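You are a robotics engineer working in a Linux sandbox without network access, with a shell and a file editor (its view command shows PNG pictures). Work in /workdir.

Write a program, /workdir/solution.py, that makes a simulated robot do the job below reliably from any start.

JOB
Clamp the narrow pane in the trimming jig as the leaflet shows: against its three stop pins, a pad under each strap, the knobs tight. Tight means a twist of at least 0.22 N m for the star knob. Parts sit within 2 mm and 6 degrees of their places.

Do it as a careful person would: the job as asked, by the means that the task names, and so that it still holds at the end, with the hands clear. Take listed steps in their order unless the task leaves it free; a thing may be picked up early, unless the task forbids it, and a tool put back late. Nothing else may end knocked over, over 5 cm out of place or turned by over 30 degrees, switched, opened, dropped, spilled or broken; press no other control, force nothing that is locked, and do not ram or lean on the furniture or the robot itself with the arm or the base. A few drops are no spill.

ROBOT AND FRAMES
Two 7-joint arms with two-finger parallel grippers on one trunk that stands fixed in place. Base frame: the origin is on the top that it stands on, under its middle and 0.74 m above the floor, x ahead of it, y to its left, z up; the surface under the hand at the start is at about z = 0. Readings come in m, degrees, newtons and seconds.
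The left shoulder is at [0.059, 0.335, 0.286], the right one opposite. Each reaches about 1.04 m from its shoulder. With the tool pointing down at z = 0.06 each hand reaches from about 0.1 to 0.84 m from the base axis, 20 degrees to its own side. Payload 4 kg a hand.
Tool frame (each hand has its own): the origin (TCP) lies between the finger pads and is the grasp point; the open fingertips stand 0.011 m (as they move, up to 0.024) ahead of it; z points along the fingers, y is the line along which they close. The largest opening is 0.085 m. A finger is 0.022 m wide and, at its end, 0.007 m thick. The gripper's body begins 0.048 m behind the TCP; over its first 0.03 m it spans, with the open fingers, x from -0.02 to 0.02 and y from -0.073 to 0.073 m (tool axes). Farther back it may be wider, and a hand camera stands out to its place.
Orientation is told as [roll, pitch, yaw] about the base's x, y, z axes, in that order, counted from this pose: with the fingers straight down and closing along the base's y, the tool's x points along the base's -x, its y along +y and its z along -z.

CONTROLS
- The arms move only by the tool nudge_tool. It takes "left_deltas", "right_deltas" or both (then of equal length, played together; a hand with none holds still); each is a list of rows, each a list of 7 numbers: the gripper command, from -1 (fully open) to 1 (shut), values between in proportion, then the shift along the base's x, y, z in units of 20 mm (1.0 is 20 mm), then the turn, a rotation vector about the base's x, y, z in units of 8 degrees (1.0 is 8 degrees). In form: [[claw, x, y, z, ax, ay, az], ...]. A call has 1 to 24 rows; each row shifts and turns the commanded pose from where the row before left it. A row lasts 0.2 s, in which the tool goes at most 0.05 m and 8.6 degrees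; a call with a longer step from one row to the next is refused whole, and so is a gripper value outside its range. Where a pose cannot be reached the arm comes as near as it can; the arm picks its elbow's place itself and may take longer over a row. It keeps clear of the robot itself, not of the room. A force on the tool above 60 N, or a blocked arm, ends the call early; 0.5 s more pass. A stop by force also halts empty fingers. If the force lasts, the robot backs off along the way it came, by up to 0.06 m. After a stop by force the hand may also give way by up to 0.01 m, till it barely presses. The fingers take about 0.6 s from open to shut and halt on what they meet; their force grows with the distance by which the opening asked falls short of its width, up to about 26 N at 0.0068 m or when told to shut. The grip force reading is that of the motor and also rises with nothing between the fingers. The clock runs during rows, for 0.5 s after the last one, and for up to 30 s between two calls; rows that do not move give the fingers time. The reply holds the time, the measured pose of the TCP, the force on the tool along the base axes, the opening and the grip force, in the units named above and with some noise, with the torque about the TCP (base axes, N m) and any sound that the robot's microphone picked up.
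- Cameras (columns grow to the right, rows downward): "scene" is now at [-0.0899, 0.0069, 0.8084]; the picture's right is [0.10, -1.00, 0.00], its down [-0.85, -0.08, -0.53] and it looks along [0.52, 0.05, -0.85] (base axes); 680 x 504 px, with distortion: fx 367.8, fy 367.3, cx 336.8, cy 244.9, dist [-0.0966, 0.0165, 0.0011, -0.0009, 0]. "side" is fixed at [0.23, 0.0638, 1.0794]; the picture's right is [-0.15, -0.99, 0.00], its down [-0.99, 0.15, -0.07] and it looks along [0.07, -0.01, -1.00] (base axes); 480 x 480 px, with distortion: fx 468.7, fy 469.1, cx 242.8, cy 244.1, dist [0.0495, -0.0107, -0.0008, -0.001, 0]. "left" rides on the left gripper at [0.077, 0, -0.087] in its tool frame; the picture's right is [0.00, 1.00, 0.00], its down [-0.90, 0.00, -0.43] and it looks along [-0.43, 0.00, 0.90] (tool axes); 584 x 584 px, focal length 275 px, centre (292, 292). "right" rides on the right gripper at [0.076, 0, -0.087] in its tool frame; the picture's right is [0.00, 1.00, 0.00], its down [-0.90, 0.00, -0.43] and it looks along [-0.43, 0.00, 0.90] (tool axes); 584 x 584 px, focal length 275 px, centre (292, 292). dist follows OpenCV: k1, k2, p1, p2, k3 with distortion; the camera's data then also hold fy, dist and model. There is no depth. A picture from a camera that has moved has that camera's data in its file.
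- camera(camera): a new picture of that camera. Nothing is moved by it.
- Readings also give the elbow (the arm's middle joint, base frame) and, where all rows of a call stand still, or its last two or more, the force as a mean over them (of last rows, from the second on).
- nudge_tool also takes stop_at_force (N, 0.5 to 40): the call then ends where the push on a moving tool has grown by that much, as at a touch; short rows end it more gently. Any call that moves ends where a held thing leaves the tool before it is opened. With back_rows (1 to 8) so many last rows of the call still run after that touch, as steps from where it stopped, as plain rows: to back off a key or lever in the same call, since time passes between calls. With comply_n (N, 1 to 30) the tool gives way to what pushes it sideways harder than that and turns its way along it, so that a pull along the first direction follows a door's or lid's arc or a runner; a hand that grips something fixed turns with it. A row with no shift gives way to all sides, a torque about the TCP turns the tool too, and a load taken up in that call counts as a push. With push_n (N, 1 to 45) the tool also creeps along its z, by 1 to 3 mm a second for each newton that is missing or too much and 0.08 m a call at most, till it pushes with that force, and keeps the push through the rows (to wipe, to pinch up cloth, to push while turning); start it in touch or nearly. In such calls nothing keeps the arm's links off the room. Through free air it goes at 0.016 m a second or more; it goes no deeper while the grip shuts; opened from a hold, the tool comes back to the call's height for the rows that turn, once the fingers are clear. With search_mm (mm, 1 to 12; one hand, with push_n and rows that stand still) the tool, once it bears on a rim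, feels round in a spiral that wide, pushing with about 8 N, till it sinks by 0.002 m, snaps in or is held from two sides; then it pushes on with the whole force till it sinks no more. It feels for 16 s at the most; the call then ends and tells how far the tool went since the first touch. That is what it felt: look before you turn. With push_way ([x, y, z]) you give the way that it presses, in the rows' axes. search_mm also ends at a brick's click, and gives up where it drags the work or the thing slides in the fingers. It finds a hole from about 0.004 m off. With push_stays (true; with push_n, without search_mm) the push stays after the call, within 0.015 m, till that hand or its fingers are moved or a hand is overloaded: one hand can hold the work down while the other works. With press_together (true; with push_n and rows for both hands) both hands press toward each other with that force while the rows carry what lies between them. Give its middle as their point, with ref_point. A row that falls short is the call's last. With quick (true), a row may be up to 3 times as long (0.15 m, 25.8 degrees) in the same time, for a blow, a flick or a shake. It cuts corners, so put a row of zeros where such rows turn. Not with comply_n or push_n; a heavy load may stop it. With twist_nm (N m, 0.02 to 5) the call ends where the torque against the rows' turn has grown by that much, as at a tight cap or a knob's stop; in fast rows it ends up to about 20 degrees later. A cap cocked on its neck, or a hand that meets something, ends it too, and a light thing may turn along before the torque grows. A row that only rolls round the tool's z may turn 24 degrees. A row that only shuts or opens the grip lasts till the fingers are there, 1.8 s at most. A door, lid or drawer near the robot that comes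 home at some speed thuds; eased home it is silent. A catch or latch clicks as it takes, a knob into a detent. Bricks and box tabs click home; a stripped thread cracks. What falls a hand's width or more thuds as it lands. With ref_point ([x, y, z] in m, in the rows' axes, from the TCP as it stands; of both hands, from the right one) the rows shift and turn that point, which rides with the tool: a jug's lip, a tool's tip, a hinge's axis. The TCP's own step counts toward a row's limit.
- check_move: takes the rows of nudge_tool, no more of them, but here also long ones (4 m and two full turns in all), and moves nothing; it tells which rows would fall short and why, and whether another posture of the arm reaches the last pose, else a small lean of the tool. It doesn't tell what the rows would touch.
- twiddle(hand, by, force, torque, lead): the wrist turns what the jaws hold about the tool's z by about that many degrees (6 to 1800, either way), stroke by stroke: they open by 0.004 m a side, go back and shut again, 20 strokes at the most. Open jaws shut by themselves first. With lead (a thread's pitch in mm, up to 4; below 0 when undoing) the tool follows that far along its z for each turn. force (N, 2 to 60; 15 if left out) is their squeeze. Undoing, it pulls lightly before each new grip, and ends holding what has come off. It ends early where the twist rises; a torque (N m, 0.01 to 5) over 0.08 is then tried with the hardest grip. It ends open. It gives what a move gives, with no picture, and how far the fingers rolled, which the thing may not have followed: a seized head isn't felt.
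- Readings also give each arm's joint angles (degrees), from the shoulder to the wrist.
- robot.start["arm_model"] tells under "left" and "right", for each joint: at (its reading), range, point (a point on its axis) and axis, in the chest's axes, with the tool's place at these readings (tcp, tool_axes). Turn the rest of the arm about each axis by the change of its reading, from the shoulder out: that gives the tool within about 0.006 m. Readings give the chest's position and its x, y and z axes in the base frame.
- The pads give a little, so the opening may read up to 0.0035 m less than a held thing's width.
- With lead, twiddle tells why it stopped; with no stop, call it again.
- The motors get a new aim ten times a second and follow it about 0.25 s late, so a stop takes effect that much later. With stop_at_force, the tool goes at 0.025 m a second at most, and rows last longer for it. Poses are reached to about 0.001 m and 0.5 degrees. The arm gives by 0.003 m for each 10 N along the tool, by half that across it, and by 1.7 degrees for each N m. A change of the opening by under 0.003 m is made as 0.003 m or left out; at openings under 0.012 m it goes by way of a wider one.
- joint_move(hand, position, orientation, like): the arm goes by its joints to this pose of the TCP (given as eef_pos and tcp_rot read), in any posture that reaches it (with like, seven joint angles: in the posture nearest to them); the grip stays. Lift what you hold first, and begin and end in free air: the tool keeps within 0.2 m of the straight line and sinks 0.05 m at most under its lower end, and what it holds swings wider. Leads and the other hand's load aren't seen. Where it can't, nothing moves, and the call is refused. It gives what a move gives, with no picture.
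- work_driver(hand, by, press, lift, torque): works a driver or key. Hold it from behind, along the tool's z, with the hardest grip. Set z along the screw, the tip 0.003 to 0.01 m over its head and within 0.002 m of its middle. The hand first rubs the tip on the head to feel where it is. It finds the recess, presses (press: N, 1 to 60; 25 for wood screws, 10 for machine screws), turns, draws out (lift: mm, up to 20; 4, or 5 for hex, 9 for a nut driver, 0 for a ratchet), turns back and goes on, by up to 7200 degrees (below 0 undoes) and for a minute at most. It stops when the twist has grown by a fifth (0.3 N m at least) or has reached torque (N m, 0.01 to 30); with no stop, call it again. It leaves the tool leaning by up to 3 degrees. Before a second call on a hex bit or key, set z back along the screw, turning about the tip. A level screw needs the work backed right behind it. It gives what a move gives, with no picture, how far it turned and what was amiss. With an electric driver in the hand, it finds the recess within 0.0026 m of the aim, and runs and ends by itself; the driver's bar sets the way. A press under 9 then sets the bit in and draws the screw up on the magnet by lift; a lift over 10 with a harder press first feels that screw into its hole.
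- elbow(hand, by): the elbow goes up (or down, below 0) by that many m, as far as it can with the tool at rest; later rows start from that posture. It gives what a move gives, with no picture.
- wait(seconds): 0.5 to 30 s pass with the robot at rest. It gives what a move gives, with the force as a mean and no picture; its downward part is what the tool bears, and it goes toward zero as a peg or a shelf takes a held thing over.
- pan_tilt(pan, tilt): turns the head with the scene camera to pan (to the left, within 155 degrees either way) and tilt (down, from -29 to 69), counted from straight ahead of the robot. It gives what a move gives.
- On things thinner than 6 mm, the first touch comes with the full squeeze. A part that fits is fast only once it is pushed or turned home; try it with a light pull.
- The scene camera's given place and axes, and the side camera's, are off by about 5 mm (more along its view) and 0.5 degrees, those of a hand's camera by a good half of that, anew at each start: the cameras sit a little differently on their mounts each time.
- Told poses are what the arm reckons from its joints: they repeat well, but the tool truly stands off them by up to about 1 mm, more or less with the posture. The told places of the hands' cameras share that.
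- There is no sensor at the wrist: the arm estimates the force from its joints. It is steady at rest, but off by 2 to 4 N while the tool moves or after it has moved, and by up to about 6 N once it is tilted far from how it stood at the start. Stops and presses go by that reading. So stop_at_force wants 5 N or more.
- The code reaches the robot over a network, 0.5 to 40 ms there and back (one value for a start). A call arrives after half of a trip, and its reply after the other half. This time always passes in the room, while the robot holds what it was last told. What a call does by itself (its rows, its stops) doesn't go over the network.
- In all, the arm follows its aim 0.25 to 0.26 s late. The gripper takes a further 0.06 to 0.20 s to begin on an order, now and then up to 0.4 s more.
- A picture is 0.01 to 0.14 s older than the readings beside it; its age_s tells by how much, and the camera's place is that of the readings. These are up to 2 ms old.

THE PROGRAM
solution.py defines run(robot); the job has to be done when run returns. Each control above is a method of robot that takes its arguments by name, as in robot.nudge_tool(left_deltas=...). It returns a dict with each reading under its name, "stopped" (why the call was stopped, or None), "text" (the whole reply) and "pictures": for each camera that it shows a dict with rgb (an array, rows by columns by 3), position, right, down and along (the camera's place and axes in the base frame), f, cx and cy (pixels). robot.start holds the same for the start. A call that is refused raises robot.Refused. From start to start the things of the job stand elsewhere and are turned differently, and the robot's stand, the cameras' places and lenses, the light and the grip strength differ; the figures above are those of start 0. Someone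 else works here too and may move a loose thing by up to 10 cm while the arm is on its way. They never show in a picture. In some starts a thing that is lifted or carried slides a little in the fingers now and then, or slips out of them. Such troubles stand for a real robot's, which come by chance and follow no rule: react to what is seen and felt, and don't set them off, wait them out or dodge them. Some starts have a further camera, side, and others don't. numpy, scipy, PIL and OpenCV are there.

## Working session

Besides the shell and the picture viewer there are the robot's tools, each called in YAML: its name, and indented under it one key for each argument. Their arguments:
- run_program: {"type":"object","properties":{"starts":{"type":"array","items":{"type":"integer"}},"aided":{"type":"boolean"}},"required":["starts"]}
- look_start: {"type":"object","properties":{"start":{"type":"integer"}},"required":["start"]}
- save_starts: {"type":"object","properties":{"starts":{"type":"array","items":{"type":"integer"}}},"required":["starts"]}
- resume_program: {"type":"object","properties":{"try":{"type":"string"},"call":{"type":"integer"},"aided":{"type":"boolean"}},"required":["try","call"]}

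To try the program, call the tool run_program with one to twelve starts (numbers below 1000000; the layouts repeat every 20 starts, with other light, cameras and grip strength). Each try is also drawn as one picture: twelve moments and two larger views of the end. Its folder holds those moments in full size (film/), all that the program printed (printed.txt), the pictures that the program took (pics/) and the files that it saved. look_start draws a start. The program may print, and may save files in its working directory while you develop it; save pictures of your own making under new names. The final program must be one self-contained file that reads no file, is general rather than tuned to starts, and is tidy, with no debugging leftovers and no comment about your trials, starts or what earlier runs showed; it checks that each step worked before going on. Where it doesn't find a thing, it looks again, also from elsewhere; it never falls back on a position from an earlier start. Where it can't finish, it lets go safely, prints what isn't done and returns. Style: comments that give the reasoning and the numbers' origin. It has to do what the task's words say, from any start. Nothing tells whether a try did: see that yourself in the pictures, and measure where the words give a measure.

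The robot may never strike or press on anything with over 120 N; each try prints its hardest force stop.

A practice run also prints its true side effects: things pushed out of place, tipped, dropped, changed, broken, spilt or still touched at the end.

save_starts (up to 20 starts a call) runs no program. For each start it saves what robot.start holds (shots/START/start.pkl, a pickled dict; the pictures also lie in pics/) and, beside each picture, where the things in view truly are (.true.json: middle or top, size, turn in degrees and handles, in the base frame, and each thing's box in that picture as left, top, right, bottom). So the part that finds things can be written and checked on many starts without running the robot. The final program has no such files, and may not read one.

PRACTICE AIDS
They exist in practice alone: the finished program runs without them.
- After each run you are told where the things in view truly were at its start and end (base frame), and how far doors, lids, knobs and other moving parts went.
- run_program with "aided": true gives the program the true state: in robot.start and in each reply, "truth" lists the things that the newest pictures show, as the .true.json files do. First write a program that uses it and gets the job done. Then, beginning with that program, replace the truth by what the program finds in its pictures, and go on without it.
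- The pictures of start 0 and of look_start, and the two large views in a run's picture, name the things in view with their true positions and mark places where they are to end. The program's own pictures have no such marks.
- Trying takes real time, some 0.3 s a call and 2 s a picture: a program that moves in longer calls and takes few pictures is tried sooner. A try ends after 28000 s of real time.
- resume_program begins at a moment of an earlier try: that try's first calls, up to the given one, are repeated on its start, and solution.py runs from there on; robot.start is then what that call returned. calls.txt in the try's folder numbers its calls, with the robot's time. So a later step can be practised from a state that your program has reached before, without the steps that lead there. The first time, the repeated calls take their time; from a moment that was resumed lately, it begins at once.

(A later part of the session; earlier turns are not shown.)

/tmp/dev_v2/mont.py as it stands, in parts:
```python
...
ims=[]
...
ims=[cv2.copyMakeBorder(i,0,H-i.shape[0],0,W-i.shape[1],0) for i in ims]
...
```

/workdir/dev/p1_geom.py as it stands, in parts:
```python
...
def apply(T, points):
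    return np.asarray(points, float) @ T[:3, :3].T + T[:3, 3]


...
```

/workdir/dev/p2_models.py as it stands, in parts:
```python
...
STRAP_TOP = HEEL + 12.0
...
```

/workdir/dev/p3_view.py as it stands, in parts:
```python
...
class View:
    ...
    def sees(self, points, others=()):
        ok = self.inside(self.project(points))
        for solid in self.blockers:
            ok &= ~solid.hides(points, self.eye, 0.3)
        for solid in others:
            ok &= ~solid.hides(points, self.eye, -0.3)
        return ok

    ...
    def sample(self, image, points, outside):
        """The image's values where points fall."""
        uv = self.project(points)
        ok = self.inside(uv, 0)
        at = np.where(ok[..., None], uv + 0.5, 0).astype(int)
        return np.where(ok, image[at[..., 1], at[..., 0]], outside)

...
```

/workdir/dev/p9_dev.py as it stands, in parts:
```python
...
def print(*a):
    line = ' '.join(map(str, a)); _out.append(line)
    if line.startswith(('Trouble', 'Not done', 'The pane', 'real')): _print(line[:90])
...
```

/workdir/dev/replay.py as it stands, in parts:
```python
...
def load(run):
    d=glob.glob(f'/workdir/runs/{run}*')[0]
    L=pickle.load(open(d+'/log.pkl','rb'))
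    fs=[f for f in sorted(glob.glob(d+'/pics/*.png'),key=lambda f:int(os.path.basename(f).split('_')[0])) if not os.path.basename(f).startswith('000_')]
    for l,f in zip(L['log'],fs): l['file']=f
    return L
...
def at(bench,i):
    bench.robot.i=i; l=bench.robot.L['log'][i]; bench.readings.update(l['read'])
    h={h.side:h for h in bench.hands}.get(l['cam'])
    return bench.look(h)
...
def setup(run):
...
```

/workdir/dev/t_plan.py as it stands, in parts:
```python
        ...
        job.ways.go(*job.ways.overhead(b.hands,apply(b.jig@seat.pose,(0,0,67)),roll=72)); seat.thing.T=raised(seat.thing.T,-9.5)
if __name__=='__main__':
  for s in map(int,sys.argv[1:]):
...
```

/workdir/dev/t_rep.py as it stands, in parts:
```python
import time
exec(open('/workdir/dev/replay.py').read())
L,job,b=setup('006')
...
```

```bash
cd /workdir; grep -n -v -E '^\s+(hop|jig|judge)' runs/010_start14/dev.txt | sed -e 's/things:.*\(pane[^;]*\).*/things: \1/' | cut -c1-220 | sed -n '20,290p'
```

```text
42:   cal left [ 77.706  -0.056 -82.586 -19.847 -19.804  88.576] 0.15 [354.974  -0.383  20.     -0.485]
43:      things: pane [265. 229.   7.] 0.98/0.67
44:== end stop pin t=84
45:   pick stop pin upright [459. 269.  24.] left lean 0 cost 0.0 spare 12 None
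48:      [pic 9 call 46]
49:      things: pane [265. 229.   7.] 0.98/0.67
50:      [pic 10 call 49]
51:      two views [-0.16 -0.02 -0.09] 0.91 [472.1 273.2  -0.1] 0.0
52:      gripped 17.6 [-2.3  1.5  2.1]
53:      [pic 11 call 54]
54:      load 0 0 0 [ 0.   -0.04  0.09] [ 0.  0. -0.] 0.9
55:      load 0 15 0 [ 0.   -0.04  0.09] [ 0.  0. -0.] 0.9
56:      load 10 15 24 [ 0.49 -0.01 -0.54] [ 0.   1.8 -0. ] 0.89
57:   put stop pin in end stop pin [355.  84.  49.] lean 0 cost 0.5 spare 12
60:      [pic 12 call 58]
61:      load 0 0 0 [ 0.   -0.02 -0.06] [ 0. -0.  0.] 0.91
62:      load 0 15 0 [ 0.   -0.02 -0.06] [ 0. -0.  0.] 0.91
63:      load 10 15 24 [ 0.72  0.02 -0.97] [ 0.   2.2 -0. ] 0.89
64:      [pic 13 call 60]
65:      load 0 0 0 [ 0.   -0.    0.07] [0. 0. 0.] 0.84
66:      load 0 15 0 [ 0.   -0.    0.07] [0. 0. 0.] 0.84
67:      load 10 15 24 [ 1.97  0.08 -2.44] [-0.   7.3  0. ] 0.81
69:      lowered [ 0.59 -0.03  2.18] [-1.9  1.7  0.6] False
70:      [pic 14 call 71]
73:== left stop pin t=133
74:   pick stop pin upright [515. 330.  24.] left lean 0 cost 2.0 spare 12 None
77:      [pic 15 call 75]
78:      things: pane [265. 229.   7.] 0.98/0.67
79:      [pic 16 call 78]
80:      two views [-0.16 -0.17  0.22] 0.89 [514.9 330.    0.2] -0.0
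81:      gripped 17.9 [-2.8  2.   1.3]
82:      [pic 17 call 83]
83:      load 0 0 0 [ 0.   -0.2   0.34] [ 0. -0. -0.] 0.89
84:      load 0 15 0 [ 0.   -0.2   0.36] [ 0. -0. -0.] 0.89
85:      load 10 15 24 [ 1.07 -0.13 -0.99] [ 0.   2.7 -0. ] 0.89
86:   put stop pin in left stop pin [319.  50.  48.] lean 0 cost 1.0 spare 12
90:      [pic 18 call 88]
91:      load 0 0 0 [ 0.    0.01 -0.08] [ 0. -0.  0.] 0.9
92:      load 0 15 0 [ 0.    0.01 -0.08] [ 0. -0.  0.] 0.9
93:      load 10 15 24 [-1.96 -0.13  2.73] [ 0.  -9.1  0. ] 0.78
94:      [pic 19 call 90]
95:      load 0 0 0 [0.   0.02 0.11] [ 0. -0.  0.] 0.79
96:      load 0 15 0 [0.   0.02 0.11] [ 0. -0.  0.] 0.79
97:      load 10 15 24 [-4.89  0.3   6.74] [  0.  -14.4   0. ] 0.7
99:      lowered [-0.44 -0.08  1.24] [-3.7  0.3  2.4] False
100:      [pic 20 call 100]
104:== right stop pin t=170
105:   pick stop pin upright [485. 114.  24.] left lean 0 cost 0.0 spare 12 None
108:      [pic 21 call 104]
109:      things: pane [265. 229.   7.] 0.98/0.67
110:      [pic 22 call 107]
111:      two views [ 0.17  0.25 -0.11] 0.82 [485.9 114.   -0.1] 0.0
112:      gripped 17.9 [-2.3 -0.1  1.6]
113:      stopped: stopped in row 6 (left hand): the held thing left the tool; the commanded pose is now the measured one
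114:Trouble: the stop pin slipped out of the left hand.
115:== right stop pin t=186
116:      [pic 23 call 115]
117:      things: pane [265. 229.   7.] 0.98/0.67
120:== right stop pin t=190
121:   pick stop pin upright [486. 116.  24.] left lean 0 cost 0.0 spare 12 None
123:      [pic 24 call 118]
124:      things: pane [265. 229.   7.] 0.98/0.67
125:      [pic 25 call 121]
126:      two views [ 0.25 -0.03 -0.19] 0.9 [485.6 116.3  -0.2] -0.0
127:      gripped 17.6 [-1.2  1.9  1.1]
128:      [pic 26 call 126]
129:      load 0 0 0 [ 0.   -0.05  0.29] [ 0. -0.  0.] 0.83
130:      load 0 15 0 [ 0.   -0.05  0.29] [ 0. -0.  0.] 0.83
131:      load 10 15 24 [ 0.81 -0.03 -0.74] [ 0.   1.7 -0. ] 0.84
132:   put stop pin in right stop pin [319. -50.  49.] lean 0 cost 0.7 spare 12
135:      [pic 27 call 130]
136:      load 0 0 0 [ 0.   -0.02 -0.03] [ 0. -0.  0.] 0.87
137:      load 0 15 0 [ 0.   -0.02 -0.03] [ 0. -0.  0.] 0.87
138:      load 10 15 24 [ 1.42  0.05 -1.93] [ 0.   4.8 -0. ] 0.85
139:      [pic 28 call 132]
140:      load 0 0 0 [0.   0.01 0.03] [ 0. -0.  0.] 0.85
141:      load 0 15 0 [0.   0.01 0.03] [ 0. -0.  0.] 0.85
142:      load 10 15 24 [-4.78  0.13  6.59] [  0.  -13.9   0. ] 0.87
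144:      lowered [-0.46 -0.19  1.59] [-2.7  1.7  0.6] False
145:      [pic 29 call 138]
150:== pane t=219
151:   pick pane upright [265. 229.   7.] right lean 0 cost 0.0 spare 12 None
163:      [pic 30 call 151]
164:      things: pane [274. 233.   7.] 1.00/0.82
165:      [pic 31 call 154]
166:      two views [ 0.1  -0.07 -0.34] 0.82 [273.9 233.   -0.3] 127.3
167:      gripped 54.1 [ 0.7  0.7 -0.3]
168:      [pic 32 call 159]
169:      load 0 0 0 [-0.    0.52 -0.04] [0.  0.  0.1] 0.85
170:      load 0 15 0 [-0.    0.51 -0.07] [0.  0.  0.1] 0.85
171:      load 10 15 24 [-0.06  0.46 -0.33] [ 0.  -0.4  0.2] 0.8
172:   put pane in pane [355.  -1.  43.] lean 0 cost 0.5 spare 12
173:      stopped: stopped (right hand): the held thing left the tool; the commanded pose is now the measured one
174:Trouble: the pane slipped out of the right hand.
175:== pane t=264
176:      [pic 33 call 164]
177:      things: star knob [ 208. -329.   18.] 0.94/0.82; star knob [ 348. -326.   18.] 0.94/0.77; pad [ 140. -142.   11.] 0.95/0.87; pad [ 232. -150.   11.] 0.90/0.89; strap [ 414. -245.   10.] 0.89/0.81; strap [ 447. 
182:== pane t=268
184:      [pic 34 call 167]
185:      things: star knob [ 208. -329.   18.] 0.94/0.82; star knob [ 348. -326.   18.] 0.94/0.77; strap [ 414. -245.   10.] 0.89/0.81; pin block [405. 269.  19.] 0.47/0.86; pad [ 233. -151.   11.] 1.00/0.94; pad [ 139.
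190:      [pic 35 call 173]
191:      things: pin block [405. 269.  19.] 0.47/0.86; pad [ 233. -151.   11.] 1.00/0.94; pad [ 139. -142.   11.] 0.91/0.90; strap [ 452. -190.   10.] 0.54/0.88; star knob [ 347. -326.   18.] 0.94/0.75; star knob [ 208.
192:      [pic 36 call 175]
193:      things: pin block [405. 269.  19.] 0.47/0.86; pad [ 233. -151.   11.] 1.00/0.94; pad [ 139. -142.   11.] 0.91/0.90; strap [ 452. -190.   10.] 0.54/0.88; star knob [ 207. -327.   18.] 1.00/0.79; star knob [ 347.
194:      [pic 37 call 177]
195:      things: pin block [405. 269.  19.] 0.47/0.86; pad [ 233. -151.   11.] 1.00/0.94; pad [ 139. -142.   11.] 0.91/0.90; strap [ 452. -190.   10.] 0.54/0.88; star knob [ 207. -326.   18.] 1.00/0.75; star knob [ 346.
199:      [pic 38 call 182]
200:      things: pane [320. 140.   7.] 0.61/0.71
201:   pick pane upright [320. 140.   7.] left lean 15 cost 2.3 spare 12 None
204:      [pic 39 call 186]
205:      things: pane [320. 140.   7.] 0.61/0.71
206:      [pic 40 call 189]
207:      two views [0.49 0.78 0.67] 0.43 [320.8 141.    0.7] 156.2
208:Trouble: the pane is no longer where it was.
209:== pane t=333
210:      [pic 41 call 193]
211:      things: pane [320. 140.   7.] 0.61/0.71
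215:== pane t=338
216:   pick pane upright [320. 140.   7.] left lean 15 cost 2.3 spare 12 None
218:      [pic 42 call 196]
219:      things: pane [320. 140.   7.] 0.61/0.71
220:      [pic 43 call 199]
221:      two views [0.38 0.65 0.59] 0.45 [320.7 140.9   0.6] 156.1
222:Trouble: the pane is no longer where it was.
223:== pane t=349
224:      [pic 44 call 203]
225:      things: pane [320. 140.   7.] 0.61/0.71
229:== pane t=354
230:   pick pane upright [320. 140.   7.] left lean 15 cost 2.3 spare 12 None
232:      [pic 45 call 206]
233:      things: pane [320. 140.   7.] 0.61/0.71
234:      [pic 46 call 209]
235:      two views [0.36 0.6  0.59] 0.47 [320.6 140.8   0.6] 156.1
236:Trouble: the pane is no longer where it was.
237:== pane t=366
238:      [pic 47 call 213]
239:      things: pane [320. 140.   7.] 0.61/0.71
243:== pane t=371
244:   pick pane upright [320. 140.   7.] left lean 15 cost 2.3 spare 12 None
246:      [pic 48 call 216]
247:      things: pane [320. 140.   7.] 0.61/0.71
248:      [pic 49 call 219]
249:      two views [0.35 0.6  0.55] 0.47 [320.6 140.8   0.5] 156.0
250:Trouble: the pane is no longer where it was.
251:== pane t=383
252:      [pic 50 call 223]
253:      things: pane [320. 140.   7.] 0.61/0.71
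257:== pane t=387
258:   pick pane upright [320. 140.   7.] left lean 15 cost 2.3 spare 12 None
260:      [pic 51 call 226]
261:      things: pane [320. 140.   7.] 0.61/0.71
262:      [pic 52 call 229]
263:      two views [0.3  0.61 0.61] 0.45 [320.6 140.8   0.6] 156.1
264:Trouble: the pane is no longer where it was.
265:== pane t=399
266:      [pic 53 call 233]
267:      things: pane [320. 140.   7.] 0.61/0.71
271:== pane t=404
272:   pick pane upright [320. 140.   7.] left lean 15 cost 2.3 spare 12 None
274:      [pic 54 call 236]
275:      things: pane [320. 140.   7.] 0.61/0.71
276:      [pic 55 call 239]
277:      two views [0.2  0.59 0.74] 0.46 [320.5 140.8   0.7] 155.9
278:Trouble: the pane is no longer where it was.
279:== pane t=417
280:      [pic 56 call 243]
281:      things: pane [320. 140.   7.] 0.61/0.71
285:== pane t=421
286:   pick pane upright [320. 140.   7.] left lean 15 cost 2.3 spare 12 None
288:      [pic 57 call 246]
289:      things: pane [320. 140.   7.] 0.61/0.71
290:      [pic 58 call 249]
291:      two views [0.39 0.7  0.69] 0.44 [320.7 140.9   0.7] 156.0
292:Trouble: the pane is no longer where it was.
293:== pane t=433
294:      [pic 59 call 253]
295:      things: pane [320. 140.   7.] 0.61/0.71
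299:== pane t=438
300:   pick pane upright [320. 140.   7.] left lean 15 cost 2.3 spare 12 None
302:      [pic 60 call 256]
303:      things: pane [320. 140.   7.] 0.61/0.71
304:      [pic 61 call 259]
305:      two views [0.45 0.69 0.67] 0.48 [320.7 140.9   0.7] 155.9
306:Trouble: the pane is no longer where it was.
307:== pane t=450
308:      [pic 62 call 263]
309:      things: pane [320. 140.   7.] 0.61/0.71
313:== pane t=455
314:   pick pane upright [320. 140.   7.] left lean 15 cost 2.3 spare 12 None
316:      [pic 63 call 266]
317:      things: pane [320. 140.   7.] 0.61/0.71
318:      [pic 64 call 269]
319:      two views [0.53 0.56 0.45] 0.48 [320.8 140.8   0.4] 156.3
320:Trouble: the pane is no longer where it was.
321:== pane t=467
322:      [pic 65 call 273]
323:      things: pane [320. 140.   7.] 0.61/0.71
327:== pane t=471
328:   pick pane upright [320. 140.   7.] left lean 15 cost 2.3 spare 12 None
330:      [pic 66 call 276]
331:      things: pane [320. 140.   7.] 0.61/0.71
332:      [pic 67 call 279]
333:      two views [0.15 0.73 0.6 ] 0.45 [320.4 140.9   0.6] 155.8
334:Trouble: the pane is no longer where it was.
335:== pane t=485
336:      [pic 68 call 283]
337:      things: pane [320. 140.   7.] 0.61/0.71
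341:== pane t=490
342:   pick pane upright [320. 140.   7.] left lean 15 cost 2.3 spare 12 None
344:      [pic 69 call 286]
345:      things: pane [320. 140.   7.] 0.61/0.71
346:      [pic 70 call 289]
347:      two views [0.66 0.64 0.53] 0.45 [320.9 140.8   0.5] 156.2
348:Trouble: the pane is no longer where it was.
349:== pane t=503
350:      [pic 71 call 293]
351:      things: pane [320. 140.   7.] 0.61/0.71
355:== pane t=507
356:   pick pane upright [320. 140.   7.] left lean 15 cost 2.3 spare 12 None
358:      [pic 72 call 296]
359:      things: pane [320. 140.   7.] 0.61/0.71
360:      [pic 73 call 299]
361:      two views [0.7  0.47 0.61] 0.5 [321.  140.7   0.6] 156.3
362:      gripped 54.1 [-1.6  2.4  2.9]
363:      [pic 74 call 304]
364:      load 0 0 0 [-0.   -0.22 -0.02] [ 0.  0. -0.] 0.39
365:      load 0 15 0 [-0.   -0.23 -2.83] [-0.   0.  -0.1] 0.4
366:      load 10 15 24 [-1.22 -0.11  8.98] [  0.  -10.7   0. ] 0.68
367:      [pic 75 call 306]
368:      load 0 0 0 [-0.   -0.59 -0.05] [-0.  -0.  -0.2] 0.4
369:      load 0 0 0 [ 0.   -0.57 -2.95] [ 0. -0.  0.] 0.41
370:      load 0 0 0 [-1.22 -0.13  9.16] [  0.  -10.7   0. ] 0.69
371:      SLID 2
372:   put pane on the bench [221. 259.  15.] lean 26 cost 4.7 spare 12
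375:      stopped: stopped in row 4 (left hand): the force on the tool changed by as much as was asked; the commanded pose now lies on the row's line, as far along as th
376:      [pic 76 call 315]
377:      things: pane [240. 259.   7.] 1.00/0.95
378:== pane t=554
379:   pick pane upright [240. 259.   7.] right lean 0 cost 0.0 spare 12 None
389:      [pic 77 call 326]
390:      things: pane [240. 259.   7.] 1.00/0.87
391:      [pic 78 call 329]
392:      two views [-0.06 -0.   -0.49] 0.87 [240.2 258.6  -0.5] 90.4
393:      gripped 54.1 [ 1.2  0.7 -1.1]
394:      stopped: stopped in row 6 (right hand): the held thing left the tool; the commanded pose is now the measured one
395:Trouble: the pane slipped out of the right hand.
396:== pane t=590
397:      [pic 79 call 338]
398:      things: pane [239. 260.   7.] 1.00/0.88
400:== pane t=594
401:   pick pane upright [239. 260.   7.] right lean 0 cost 0.0 spare 12 None
403:      [pic 80 call 341]
404:      things: pane [239. 260.   7.] 1.00/0.88
405:      [pic 81 call 344]
406:      two views [-0.01  0.06 -0.48] 0.88 [239.  260.2  -0.5] 89.9
407:      gripped 54.1 [-0.2  0.6 -1.6]
408:      [pic 82 call 351]
409:      load 0 0 0 [ 0.    0.13 -0.44] [-0.   0.  -0.1] 0.73
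410:      load 0 15 0 [ 0.    0.13 -0.46] [-0.   0.  -0.1] 0.73
411:      load 10 15 24 [ 0.31  0.13 -0.49] [-0.   0.1 -0.1] 0.81
412:   put pane in pane [355.  -0.  44.] lean 0 cost 0.6 spare 12
415:      [pic 83 call 355]
416:      load 0 0 0 [ 0.   -0.06 -0.26] [-0.   0.  -0.1] 0.68
417:      load 0 15 0 [ 0.   -0.06 -0.27] [-0.   0.  -0.1] 0.68
418:      load 10 15 24 [ 0.36 -0.06 -0.29] [-0.   0.1 -0.1] 0.77
419:      [pic 84 call 357]
420:      load 0 0 0 [ 0.   -0.06  0.17] [-0. -0. -0.] 0.66
421:      load 0 15 0 [ 0.   -0.06  0.15] [-0. -0. -0.] 0.66
422:      load 10 15 24 [ 0.35 -0.05  0.19] [-0. -0. -0.] 0.75
424:      lowered [-0.34  0.28  0.23] [ 0.7 -2.1 -2.3] False
425:      against [-3.14  2.98 -0.17] [ 1.1 -1.3 -1.9]
```

```bash
cd /workdir; cat dev/zoom.py; cat dev/mont.py; cat > dev/t_show.py <<'E'
import sys; exec(open('/workdir/dev/replay.py').read())
def show(run, idx, out='/workdir/pics/m.png', cols=3, size=584, gain=1.3):
    L=load(run); ims=[]
    for i in idx:
        im=cv2.imread(L['log'][i]['file']); im=np.clip(255*(im*gain/255.)**0.8,0,255).astype('u1')
        s=size/max(im.shape[:2]); im=cv2.resize(im,None,fx=s,fy=s); im=cv2.copyMakeBorder(im,0,size-im.shape[0],0,size-im.shape[1],0)
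        cv2.putText(im,'%s %d %s'%(run,i,L['log'][i]['cam']),(3,14),0,0.5,(0,255,255)); ims.append(im)
    while len(ims)%cols: ims.append(0*ims[0])
    cv2.imwrite(out,np.vstack([np.hstack(ims[k:k+cols]) for k in range(0,len(ims),cols)]))
if __name__=='__main__':
    show(sys.argv[1],[int(a) for a in sys.argv[2:]])
E
python3 dev/t_show.py 010_start14 33 34 35 38 39 40; cp pics/m.png pics/m1.png; python3 dev/t_show.py 010_start16 59 60 61
```

```text
import cv2, numpy as np
def zoom(rgb,cx,cy,half,sc,gain=1.6,lab=''):
    x0,y0=int(cx-half),int(cy-half)
    big=cv2.copyMakeBorder(rgb,200,200,200,200,0)
    i=big[y0+200:y0+200+2*half,x0+200:x0+200+2*half]
    i=cv2.resize(i,None,fx=sc,fy=sc,interpolation=cv2.INTER_CUBIC)
    i=np.clip(255*(i*float(gain)/255)**0.8,0,255).astype('u1')
    i=np.ascontiguousarray(i[::-1,::-1]); cv2.putText(i,lab,(3,12),0,0.45,(255,255,0)); return i
def grid(ims,cols):
    H=max(i.shape[0] for i in ims); W=max(i.shape[1] for i in ims)
    ims=[cv2.copyMakeBorder(i,0,H-i.shape[0],0,W-i.shape[1],0) for i in ims]
    while len(ims)%cols: ims.append(np.zeros_like(ims[0]))
    return np.vstack([np.hstack(ims[k:k+cols]) for k in range(0,len(ims),cols)])
import sys, cv2, numpy as np
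# usage: mont.py out cols scale [crop=x0,y0,x1,y1] [rot] [gain=g] files...
a=sys.argv[1:]; out=a[0]; cols=int(a[1]); sc=float(a[2]); a=a[3:]; crop=None; rot=False; gain=1
while a[0].startswith(('crop=','rot','gain=')):
    if a[0].startswith('crop='): crop=list(map(int,a[0][5:].split(',')))
    elif a[0].startswith('gain='): gain=float(a[0][5:])
    else: rot=True
    a=a[1:]
ims=[]
for f in a:
    i=cv2.imread(f)
    if crop: i=i[crop[1]:crop[3],crop[0]:crop[2]]
    if rot: i=i[::-1,::-1]
    i=cv2.resize(i,None,fx=sc,fy=sc,interpolation=cv2.INTER_CUBIC if sc>=1 else cv2.INTER_AREA)
    i=np.clip(i*gain,0,255).astype(np.uint8)
    cv2.putText(i,f.split('/')[-1][:-4],(3,12),0,0.4,(0,255,255),1)
    ims.append(i)
H=max(i.shape[0] for i in ims); W=max(i.shape[1] for i in ims)
ims=[cv2.copyMakeBorder(i,0,H-i.shape[0],0,W-i.shape[1],0) for i in ims]
while len(ims)%cols: ims.append(np.zeros_like(ims[0]))
cv2.imwrite(out,np.vstack([np.hstack(ims[k:k+cols]) for k in range(0,len(ims),cols)]))
```

View /workdir/pics/m1.png

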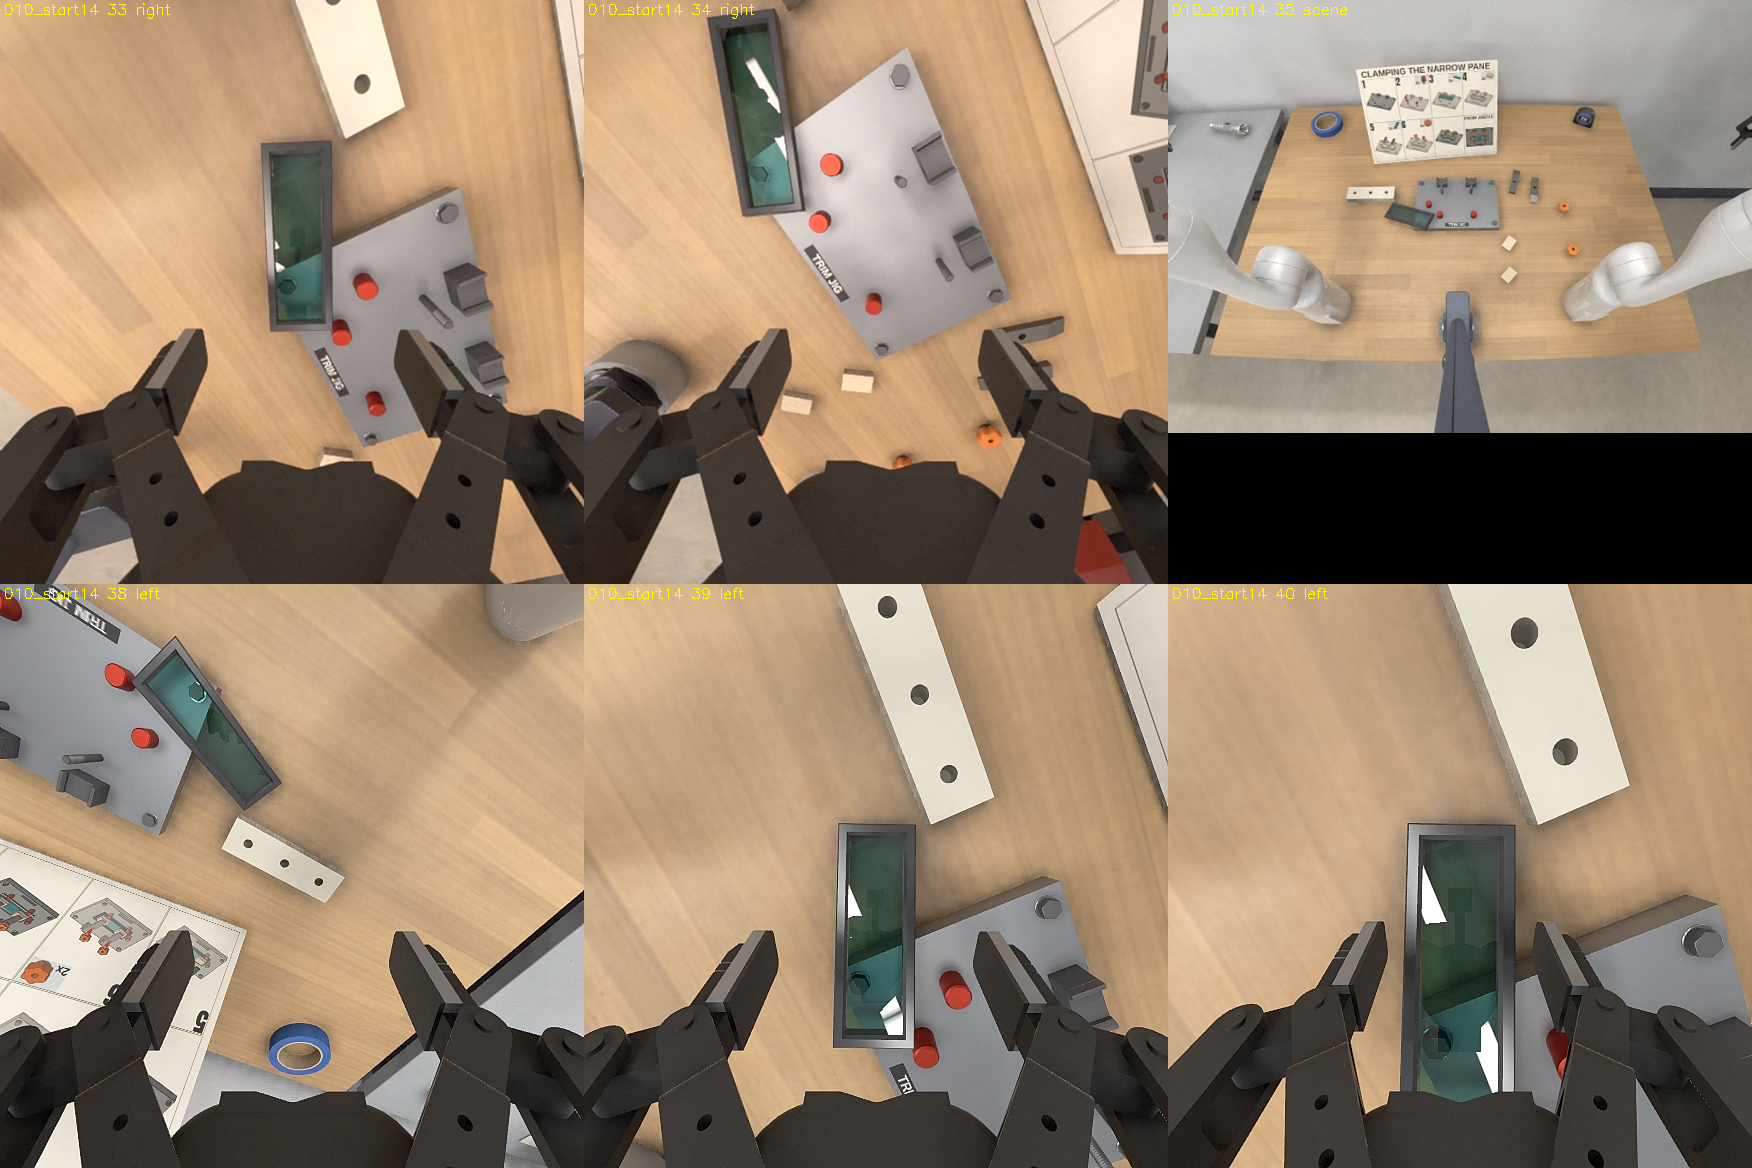

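View /workdir/pics/m.png

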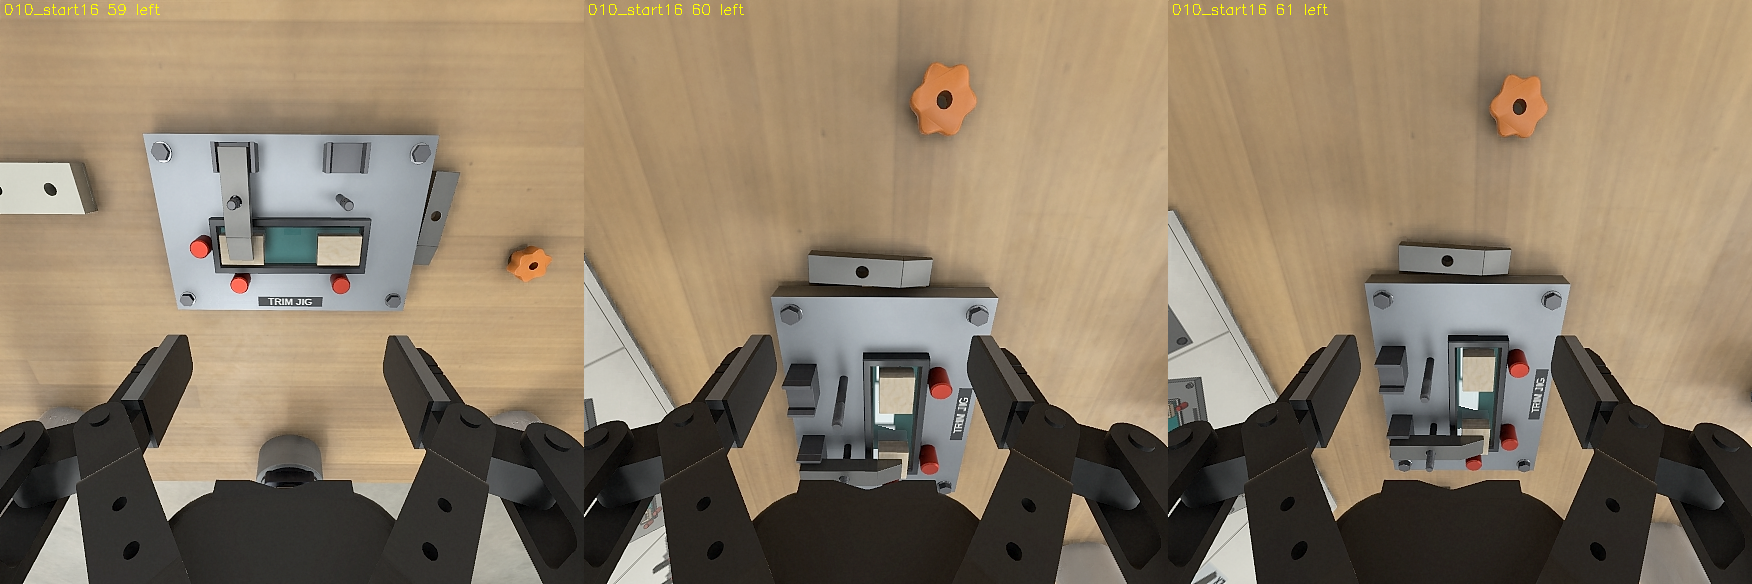

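```bash
cd /workdir; for d in runs/010_*; do echo "### $d"; grep -n -B4 -A1 -E 'slipped out|SLID' $d/dev.txt | grep -v -E 'things:|\[pic' | cut -c1-170; done | head -150; for d in runs/00[78]_*; do echo "### $d"; grep -n -B3 -E 'slipped out' $d/printed.txt | cut -c1-170; done
```

```text
### runs/010_start10
### runs/010_start11
407-      load 10 15 24 [ 0.44  0.05 -0.33] [ 0.  -0.7 -0. ] 0.89
408-   put star knob in right star knob [399. -45.  92.] lean 0 cost 0.2 spare 12
409-      hop right [ 434. -291.  100.] 0 [-16.  30. -30. 117.  22.  40.  95.] off 1.0 759.2
410-      stopped: stopped (right hand): the held thing left the tool; the commanded pose is now the measured one
411:Trouble: the star knob slipped out of the right hand.
412-== right star knob t=760
### runs/010_start12
### runs/010_start13
### runs/010_start14
111-      two views [ 0.17  0.25 -0.11] 0.82 [485.9 114.   -0.1] 0.0
112-      gripped 17.9 [-2.3 -0.1  1.6]
113-      stopped: stopped in row 6 (left hand): the held thing left the tool; the commanded pose is now the measured one
114:Trouble: the stop pin slipped out of the left hand.
115-== right stop pin t=186
--
170-      load 0 15 0 [-0.    0.51 -0.07] [0.  0.  0.1] 0.85
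171-      load 10 15 24 [-0.06  0.46 -0.33] [ 0.  -0.4  0.2] 0.8
172-   put pane in pane [355.  -1.  43.] lean 0 cost 0.5 spare 12
173-      stopped: stopped (right hand): the held thing left the tool; the commanded pose is now the measured one
174:Trouble: the pane slipped out of the right hand.
175-== pane t=264
--
368-      load 0 0 0 [-0.   -0.59 -0.05] [-0.  -0.  -0.2] 0.4
369-      load 0 0 0 [ 0.   -0.57 -2.95] [ 0. -0.  0.] 0.41
370-      load 0 0 0 [-1.22 -0.13  9.16] [  0.  -10.7   0. ] 0.69
371:      SLID 2
372-   put pane on the bench [221. 259.  15.] lean 26 cost 4.7 spare 12
--
392-      two views [-0.06 -0.   -0.49] 0.87 [240.2 258.6  -0.5] 90.4
393-      gripped 54.1 [ 1.2  0.7 -1.1]
394-      stopped: stopped in row 6 (right hand): the held thing left the tool; the commanded pose is now the measured one
395:Trouble: the pane slipped out of the right hand.
396-== pane t=590
### runs/010_start15
### runs/010_start16
264-      two views [ 0.03  0.22 -0.1 ] 0.88 [ 232.9 -115.1   -0.1] 96.6
265-      gripped 27.900000000000002 [ 1.2  0.7 -0.6]
266-      stopped: stopped in row 6 (left hand): the held thing left the tool; the commanded pose is now the measured one
267:Trouble: the pad slipped out of the left hand.
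268-== right pad t=410
### runs/010_start17
### runs/010_start18
### runs/010_start19
### runs/010_start4
### runs/010_start9
### runs/007_start4
119-      SLID
120-   put stop pin in right stop pin [316. -52.  59.] lean 5 cost 0.7 spare 12
121-      stopped: stopped (left hand): the held thing left the tool; the commanded pose is now the measured one
122:Trouble: the stop pin slipped out of the left hand.
### runs/007_start8
### runs/008_start0
### runs/008_start1
502-      two views [0.14 0.21 0.15] 0.91 [348.3  95.4  53.6] 24.1
503-      gripped 34.6 [3.  2.1 1.2]
504-      stopped: stopped in row 4 (left hand): the held thing left the tool; the commanded pose is now the measured one
505:Trouble: the star knob slipped out of the left hand.
### runs/008_start2
### runs/008_start5
### runs/008_start6
### runs/008_start7
```

```bash
cd /workdir; grep -n -B32 -A6 "doesn't stay" runs/010_start17/dev.txt | grep -v -E '\[pic|jig|load' | cut -c1-300; for s in 9 12 13; do echo "#### $s"; grep -n -B6 -A8 "no longer" runs/010_start$s/dev.txt | grep -v -E '\[pic|jig|load|hop' | cut -c1-330; done
```

```text
193-      hop right [ 322. -381.  232.] 0 [-92.  18. -99. 122.  20.  63.  38.] off 7.0 314.9
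194-      hop right [ 306. -522.  284.] 0 [-111.   17.  -92.  109.   18.   73.   41.] off 6.0 316.4
195-      hop right [ 290. -662.  336.] 0 [-88.  16. -44.  87.  11.  82.  43.] off 3.0 319.1
196-      hop left [284. 517. 303.] 0 [-111.   -4.  -68.  109.   -4.   73.  133.] off 5.0 320.9
197-      hop left [279. 372. 271.] 0 [-81. -19. -52. 122. -16.  71. 132.] off 5.0 322.9
198-      hop left [273. 228. 238.] 0 [-45. -12. -60. 125. -11.  61. 131.] off 4.0 325.2
199-      hop left [268.  83. 206.] 0 [  5.  15. -55. 117.  15.  56. 130.] off 2.0 328.0
200-      hop left [262. -62. 173.] 0 [ 33.  33. -46.  99.  27.  60. 129.] off 2.0 329.9
201-      hop left [ 257. -207.  141.] 0 [ 53.  47. -33.  72.  26.  68. 128.] off 1.0 331.8
202-      hop left [ 251. -352.  108.] 0 [ 72.  70. -16.  22.  15.  88. 127.] off 1.0 334.7
204-      things: star knob [ 268. -454.   18.] 1.00/0.80; strap [ 395. -286.   10.] 0.89/0.83; strap [ 473. -291.   10.] 0.81/0.83; pin block [405. 171.  19.] 0.68/0.89; star knob [ 189. -322.   18.] 0.88/0.91; pad [ 260. -358.   11.] 1.00/0.93; pad [ 187. -191.   11.] 0.91/0.90
205-   pick pad upright [ 260. -358.   11.] left lean 15 cost 3.7 spare 12 None
206-      hop left [ 266. -360.  110.] 15 [ 73.  62. -17.  43.  29.  70. -66.] off 2.0 347.2
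208-      things: pin block [405. 171.  19.] 0.68/0.89; pad [ 187. -191.   11.] 0.91/0.90; star knob [ 267. -457.   18.] 1.00/0.90; pad [ 260. -357.   11.] 1.00/0.88; strap [ 477. -295.   10.] 0.93/0.86; strap [ 397. -288.   10.] 0.91/0.89
209-   pick pad upright [ 260. -357.   11.] left lean 0 cost 2.5 spare 12 None
210-      hop left [ 252. -353.  108.] 0 [ 72.  71. -16.  20.  15.  89. -54.] off 2.0 351.6
212-      things: pin block [405. 171.  19.] 0.68/0.89; pad [ 187. -191.   11.] 0.91/0.90; strap [ 477. -295.   10.] 0.93/0.86; star knob [ 267. -457.   18.] 0.94/0.90; star knob [ 189. -321.   18.] 0.47/0.86; pad [ 260. -357.   11.] 1.00/0.90; strap [ 397. -289.   10.] 0.82/0.90
213-   pick pad upright [ 260. -357.   11.] left lean 15 cost 3.7 spare 12 None
214-      hop left [ 266. -360.  110.] 15 [ 73.  62. -17.  43.  29.  70. -66.] off 1.0 356.4
216-      things: pin block [405. 171.  19.] 0.68/0.89; pad [ 187. -191.   11.] 0.91/0.90; star knob [ 267. -457.   18.] 1.00/0.90; star knob [ 189. -321.   18.] 0.52/0.88; pad [ 260. -357.   11.] 1.00/0.86; strap [ 476. -295.   10.] 0.93/0.86; strap [ 397. -288.   10.] 0.87/0.90
217-   pick pad upright [ 260. -357.   11.] left lean 0 cost 2.5 spare 12 None
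218-      hop left [ 252. -353.  108.] 0 [ 72.  71. -16.  21.  15.  89. -54.] off 2.0 361.0
220-      things: pin block [405. 171.  19.] 0.68/0.89; pad [ 187. -191.   11.] 0.91/0.90; strap [ 476. -295.   10.] 0.93/0.86; star knob [ 267. -457.   18.] 1.00/0.90; pad [ 260. -357.   11.] 1.00/0.91; strap [ 398. -289.   10.] 0.82/0.88
221-   pick pad upright [ 260. -357.   11.] left lean 15 cost 3.7 spare 12 None
222-      hop left [ 266. -360.  110.] 15 [ 73.  62. -17.  43.  29.  70. -65.] off 1.0 365.2
224-      things: pin block [405. 171.  19.] 0.68/0.89; pad [ 187. -191.   11.] 0.91/0.90; star knob [ 267. -457.   18.] 1.00/0.91; star knob [ 189. -321.   18.] 0.47/0.89; pad [ 260. -357.   11.] 1.00/0.88; strap [ 397. -289.   10.] 0.91/0.89; strap [ 477. -295.   10.] 0.88/0.87
225:Trouble: the pad doesn't stay where it was seen.
226-== left pad t=366
228-      things: pin block [405. 171.  19.] 0.68/0.89; pad [ 187. -191.   11.] 0.91/0.90; star knob [ 267. -457.   18.] 1.00/0.91; star knob [ 189. -321.   18.] 0.47/0.89; pad [ 260. -358.   11.] 1.00/0.89; strap [ 476. -295.   10.] 1.00/0.87; strap [ 397. -289.   10.] 0.95/0.89
230-      judge right stop pin [ 0.1 -0.2 -0. ] 0.0 q0.78 off 0.09 
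231-== left pad t=371
#### 9
92-      things: star knob [ 196. -302.   18.] 0.94/0.78; star knob [ 372. -258.   18.] 0.94/0.67; pad [ 362. -331.   11.] 1.00/0.84; pad [ 308. -193.   11.] 1.00/0.82; strap [ 445. -301.   10.] 0.81/0.87; strap [ 418. -179.   10.] 0.81/0.89; pane [214. 299.   7.] 0.63/0.91; pin block [405. 271.  19.] 0.72/0.84; stop pin [510. 2
94-      two views [-0.02  0.03  0.08] 0.05 [509.7 287.    0.1] 0.0
95:Trouble: the stop pin is no longer where it was.
96-== left stop pin t=169
98-      things: star knob [ 196. -302.   18.] 0.94/0.78; star knob [ 372. -258.   18.] 0.94/0.67; pad [ 362. -331.   11.] 1.00/0.84; pad [ 308. -193.   11.] 1.00/0.82; strap [ 445. -301.   10.] 0.81/0.87; strap [ 418. -179.   10.] 0.81/0.89; pane [214. 299.   7.] 0.63/0.91; pin block [406. 271.  19.] 0.78/0.88; stop pin ON ITS 
100-== left stop pin t=174
101-   pick stop pin upright [507. 389.  24.] left lean 0 cost 0.0 spare 12 None
#### 12
149-      things: star knob [ 406. -339.   18.] 1.00/0.80; star knob [ 232. -375.   18.] 0.94/0.73; pad [ 209. -305.   11.] 1.00/0.78; pad [ 220. -110.   11.] 1.00/0.86; strap UPSIDE DOWN [ 285. -217.   10.] 0.85/0.79; strap [ 368. -192.   10.] 0.81/0.85; pin block [396. 278.  19.] 0.72/0.82; pane [264. 254.   7.] 1.00/0.86
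151-      two views [-0.02 -0.01 -0.27] 0.16 [263.9 254.2  -0.3] 28.4
152:Trouble: the pane is no longer where it was.
153-== pane t=221
155-      things: star knob [ 406. -339.   18.] 1.00/0.80; star knob [ 232. -375.   18.] 0.94/0.73; pad [ 209. -305.   11.] 1.00/0.78; pad [ 220. -110.   11.] 1.00/0.86; strap UPSIDE DOWN [ 285. -217.   10.] 0.85/0.79; strap [ 368. -192.   10.] 0.81/0.85; pin block [396. 278.  19.] 0.89/0.86; pane [289. 304.   7.] 0.98/0.74
157-== pane t=226
158-   pick pane upright [289. 304.   7.] right lean 0 cost 0.0 spare 12 None
#### 13
47-      things: pane [165.  -7.   7.] 0.71/0.69; star knob [ 466. -552.   18.] 0.88/0.72; pad [ 327. -491.   11.] 1.00/0.75; pad [ 186. -375.   11.] 0.88/0.80; strap [ 350. -411.   10.] 0.87/0.86; strap [ 433. -325.   10.] 0.85/0.88; pin block [356.  70.  19.] 0.71/0.95; stop pin [459. 111.  24.] 0.89/0.96; stop pin [450. -45. 
49-      two views [ 0.02 -0.01  0.05] 0.02 [459.2 111.    0.1] -0.0
50:Trouble: the stop pin is no longer where it was.
51-== end stop pin t=100
53-      things: pane [165.  -7.   7.] 0.71/0.69; star knob [ 466. -552.   18.] 0.88/0.72; pad [ 327. -491.   11.] 1.00/0.75; pad [ 186. -375.   11.] 0.88/0.80; strap [ 350. -411.   10.] 0.87/0.86; strap [ 433. -325.   10.] 0.85/0.88; pin block [356.  70.  19.] 0.83/0.95; stop pin [284.  24.  24.] 0.92/0.94; stop pin [450. -45. 
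55-== end stop pin t=105
56-   pick stop pin upright [284.  24.  24.] left lean 0 cost 0.0 spare 12 None
```

```bash
cd /workdir; cat > dev/t_tint.py <<'E'
exec(open('/workdir/dev/replay.py').read())
import re
for s in (4,9,10,11,12,13,14,15,17,18,19):
    L,job,b=setup('010_start%d/'%s if 0 else '010_start%d'%s)
    txt=open('/workdir/runs/010_start%d/dev.txt'%s).read()
    k=txt.index('== left star knob')
    n0=int(re.findall(r'\[pic (\d+)',txt[:k])[-1]); n=len(L['log'])
    for i in (n0,n0+4,n-1):
        v=at(b,i); a,bb,l,_=v.tints
        out=[]
        for name,pts in (('plate',[(x,y,0) for x in (-50,45,55) for y in (-95,-85,85,95,0)]),
                         ('strap',[(x,y+d,STRAP_TOP) for x in (18,22,68,76) for y in (-45,45) for d in (-5,0,5)]),
                         ('frame',[(x,y,10) for x in (-24,24) for y in (-10,0,10)]),
                         ('glass',[(x,y,7) for x in (-8,0,8) for y in (-10,0,10)])):
            p=apply(b.jig,pts); p=p[v.sees(p)]
            if len(p)<3: out.append(name+' --'+' '*15); continue
            out.append('%s %5.2f %5.2f %5.2f'%(name,*[np.median(v.sample(im,p,0)) for im in (a,bb,l)]))
        print(s,i,' | '.join(out))
E
python3 dev/t_tint.py
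```

```text
4 57 plate -0.22 -0.32  0.21 | strap -0.18 -0.26  0.01 | frame -0.21 -0.30  0.25 | glass -0.27 -0.30  0.53
4 61 plate -0.22 -0.31  0.20 | strap -0.18 -0.25 -0.28 | frame -0.21 -0.31 -0.55 | glass -0.69 -0.27 -0.16
4 80 plate -0.22 -0.32 -0.03 | strap -0.14 -0.23 -0.41 | frame -0.23 -0.33 -0.88 | glass -0.54 -0.29 -0.58
9 63 plate -0.23 -0.31  0.17 | strap -0.19 -0.25  0.00 | frame -0.21 -0.28  0.22 | glass -0.30 -0.27  0.53
9 67 plate -0.21 -0.29  0.23 | strap -0.16 -0.22 -0.20 | frame  0.29  0.15 -0.41 | glass  0.33  0.20 -0.59
9 86 plate -0.22 -0.31 -0.00 | strap -0.13 -0.22 -0.35 | frame -0.23 -0.31 -0.85 | glass -0.55 -0.27 -0.58
10 66 plate -0.23 -0.32  0.16 | strap -0.19 -0.26 -0.04 | frame -0.21 -0.30  0.18 | glass -0.22 -0.30  0.66
10 70 plate -0.22 -0.31 -0.15 | strap -0.19 -0.25 -0.40 | frame  0.06 -0.04 -0.81 | glass --               
10 89 plate -0.23 -0.33 -0.04 | strap -0.15 -0.25 -0.38 | frame -0.23 -0.33 -0.88 | glass -0.57 -0.28 -0.54
11 56 plate -0.24 -0.34 -0.01 | strap -0.20 -0.28 -0.26 | frame -0.23 -0.34 -0.40 | glass -0.70 -0.29 -0.24
11 60 plate -0.21 -0.30  0.17 | strap -0.17 -0.24 -0.25 | frame -0.21 -0.32 -0.82 | glass -0.61 -0.25 -0.52
11 83 plate -0.23 -0.32 -0.06 | strap -0.15 -0.25 -0.38 | frame -0.23 -0.34 -0.84 | glass -0.56 -0.28 -0.55
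12 69 plate -0.24 -0.33  0.02 | strap -0.19 -0.27 -0.30 | frame -0.22 -0.33 -0.57 | glass -0.68 -0.28 -0.41
12 73 plate -0.22 -0.31  0.14 | strap -0.19 -0.25  0.01 | frame -0.21 -0.30 -0.31 | glass -0.71 -0.27 -0.05
12 93 plate -0.23 -0.32 -0.05 | strap -0.15 -0.25 -0.39 | frame -0.22 -0.34 -0.88 | glass -0.58 -0.27 -0.58
13 61 plate -0.23 -0.33  0.14 | strap -0.19 -0.26 -0.02 | frame -0.21 -0.30  0.03 | glass -0.58 -0.29  0.02
13 65 plate -0.22 -0.31 -0.04 | strap -0.18 -0.25 -0.28 | frame -0.23 -0.31 -0.61 | glass -0.62 -0.27 -0.44
13 114 plate -0.23 -0.32 -0.02 | strap -0.15 -0.24 -0.39 | frame -0.22 -0.33 -0.74 | glass -0.58 -0.28 -0.54
14 110 plate -0.24 -0.34  0.01 | strap -0.20 -0.28 -0.34 | frame -0.23 -0.33 -0.62 | glass -0.69 -0.29 -0.43
14 114 plate -0.22 -0.31 -0.12 | strap -0.18 -0.25 -0.41 | frame  0.30  0.18 -0.84 | glass -0.62 -0.27 -0.63
14 133 plate -0.22 -0.32 -0.04 | strap -0.15 -0.24 -0.41 | frame -0.22 -0.33 -0.89 | glass -0.55 -0.28 -0.59
15 57 plate -0.23 -0.31  0.25 | strap -0.19 -0.25  0.09 | frame -0.20 -0.28 -0.02 | glass -0.67 -0.26 -0.00
15 61 plate -0.22 -0.28  0.25 | strap -0.17 -0.21 -0.14 | frame  0.34  0.20 -0.42 | glass  0.32  0.19 -0.63
15 80 plate -0.23 -0.32 -0.00 | strap -0.14 -0.24 -0.40 | frame -0.22 -0.34 -0.86 | glass -0.54 -0.28 -0.57
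17 68 plate -0.24 -0.32  0.19 | strap -0.20 -0.26  0.00 | frame -0.22 -0.30  0.16 | glass -0.22 -0.30  0.75
17 72 plate -0.23 -0.32 -0.10 | strap -0.18 -0.25 -0.32 | frame -0.22 -0.32 -0.66 | glass -0.67 -0.27 -0.43
17 91 plate -0.23 -0.32 -0.04 | strap -0.14 -0.22 -0.43 | frame -0.24 -0.33 -0.87 | glass -0.53 -0.29 -0.56
18 56 plate -0.22 -0.30  0.26 | strap -0.19 -0.24  0.03 | frame -0.20 -0.28  0.27 | glass -0.18 -0.23  0.63
18 60 plate -0.22 -0.30 -0.18 | strap -0.18 -0.24 -0.38 | frame -0.21 -0.32 -0.73 | glass -0.60 -0.25 -0.61
18 79 plate -0.22 -0.30  0.01 | strap -0.12 -0.24 -0.34 | frame -0.22 -0.32 -0.82 | glass -0.53 -0.28 -0.54
19 61 plate -0.24 -0.32  0.03 | strap -0.19 -0.26 -0.18 | frame -0.22 -0.32 -0.32 | glass -0.72 -0.29 -0.23
19 65 plate -0.22 -0.30  0.20 | strap -0.18 -0.24 -0.26 | frame -0.23 -0.32 -0.64 | glass -0.67 -0.25 -0.37
19 84 plate -0.23 -0.32  0.01 | strap -0.15 -0.24 -0.32 | frame -0.24 -0.33 -0.79 | glass -0.60 -0.28 -0.51
```

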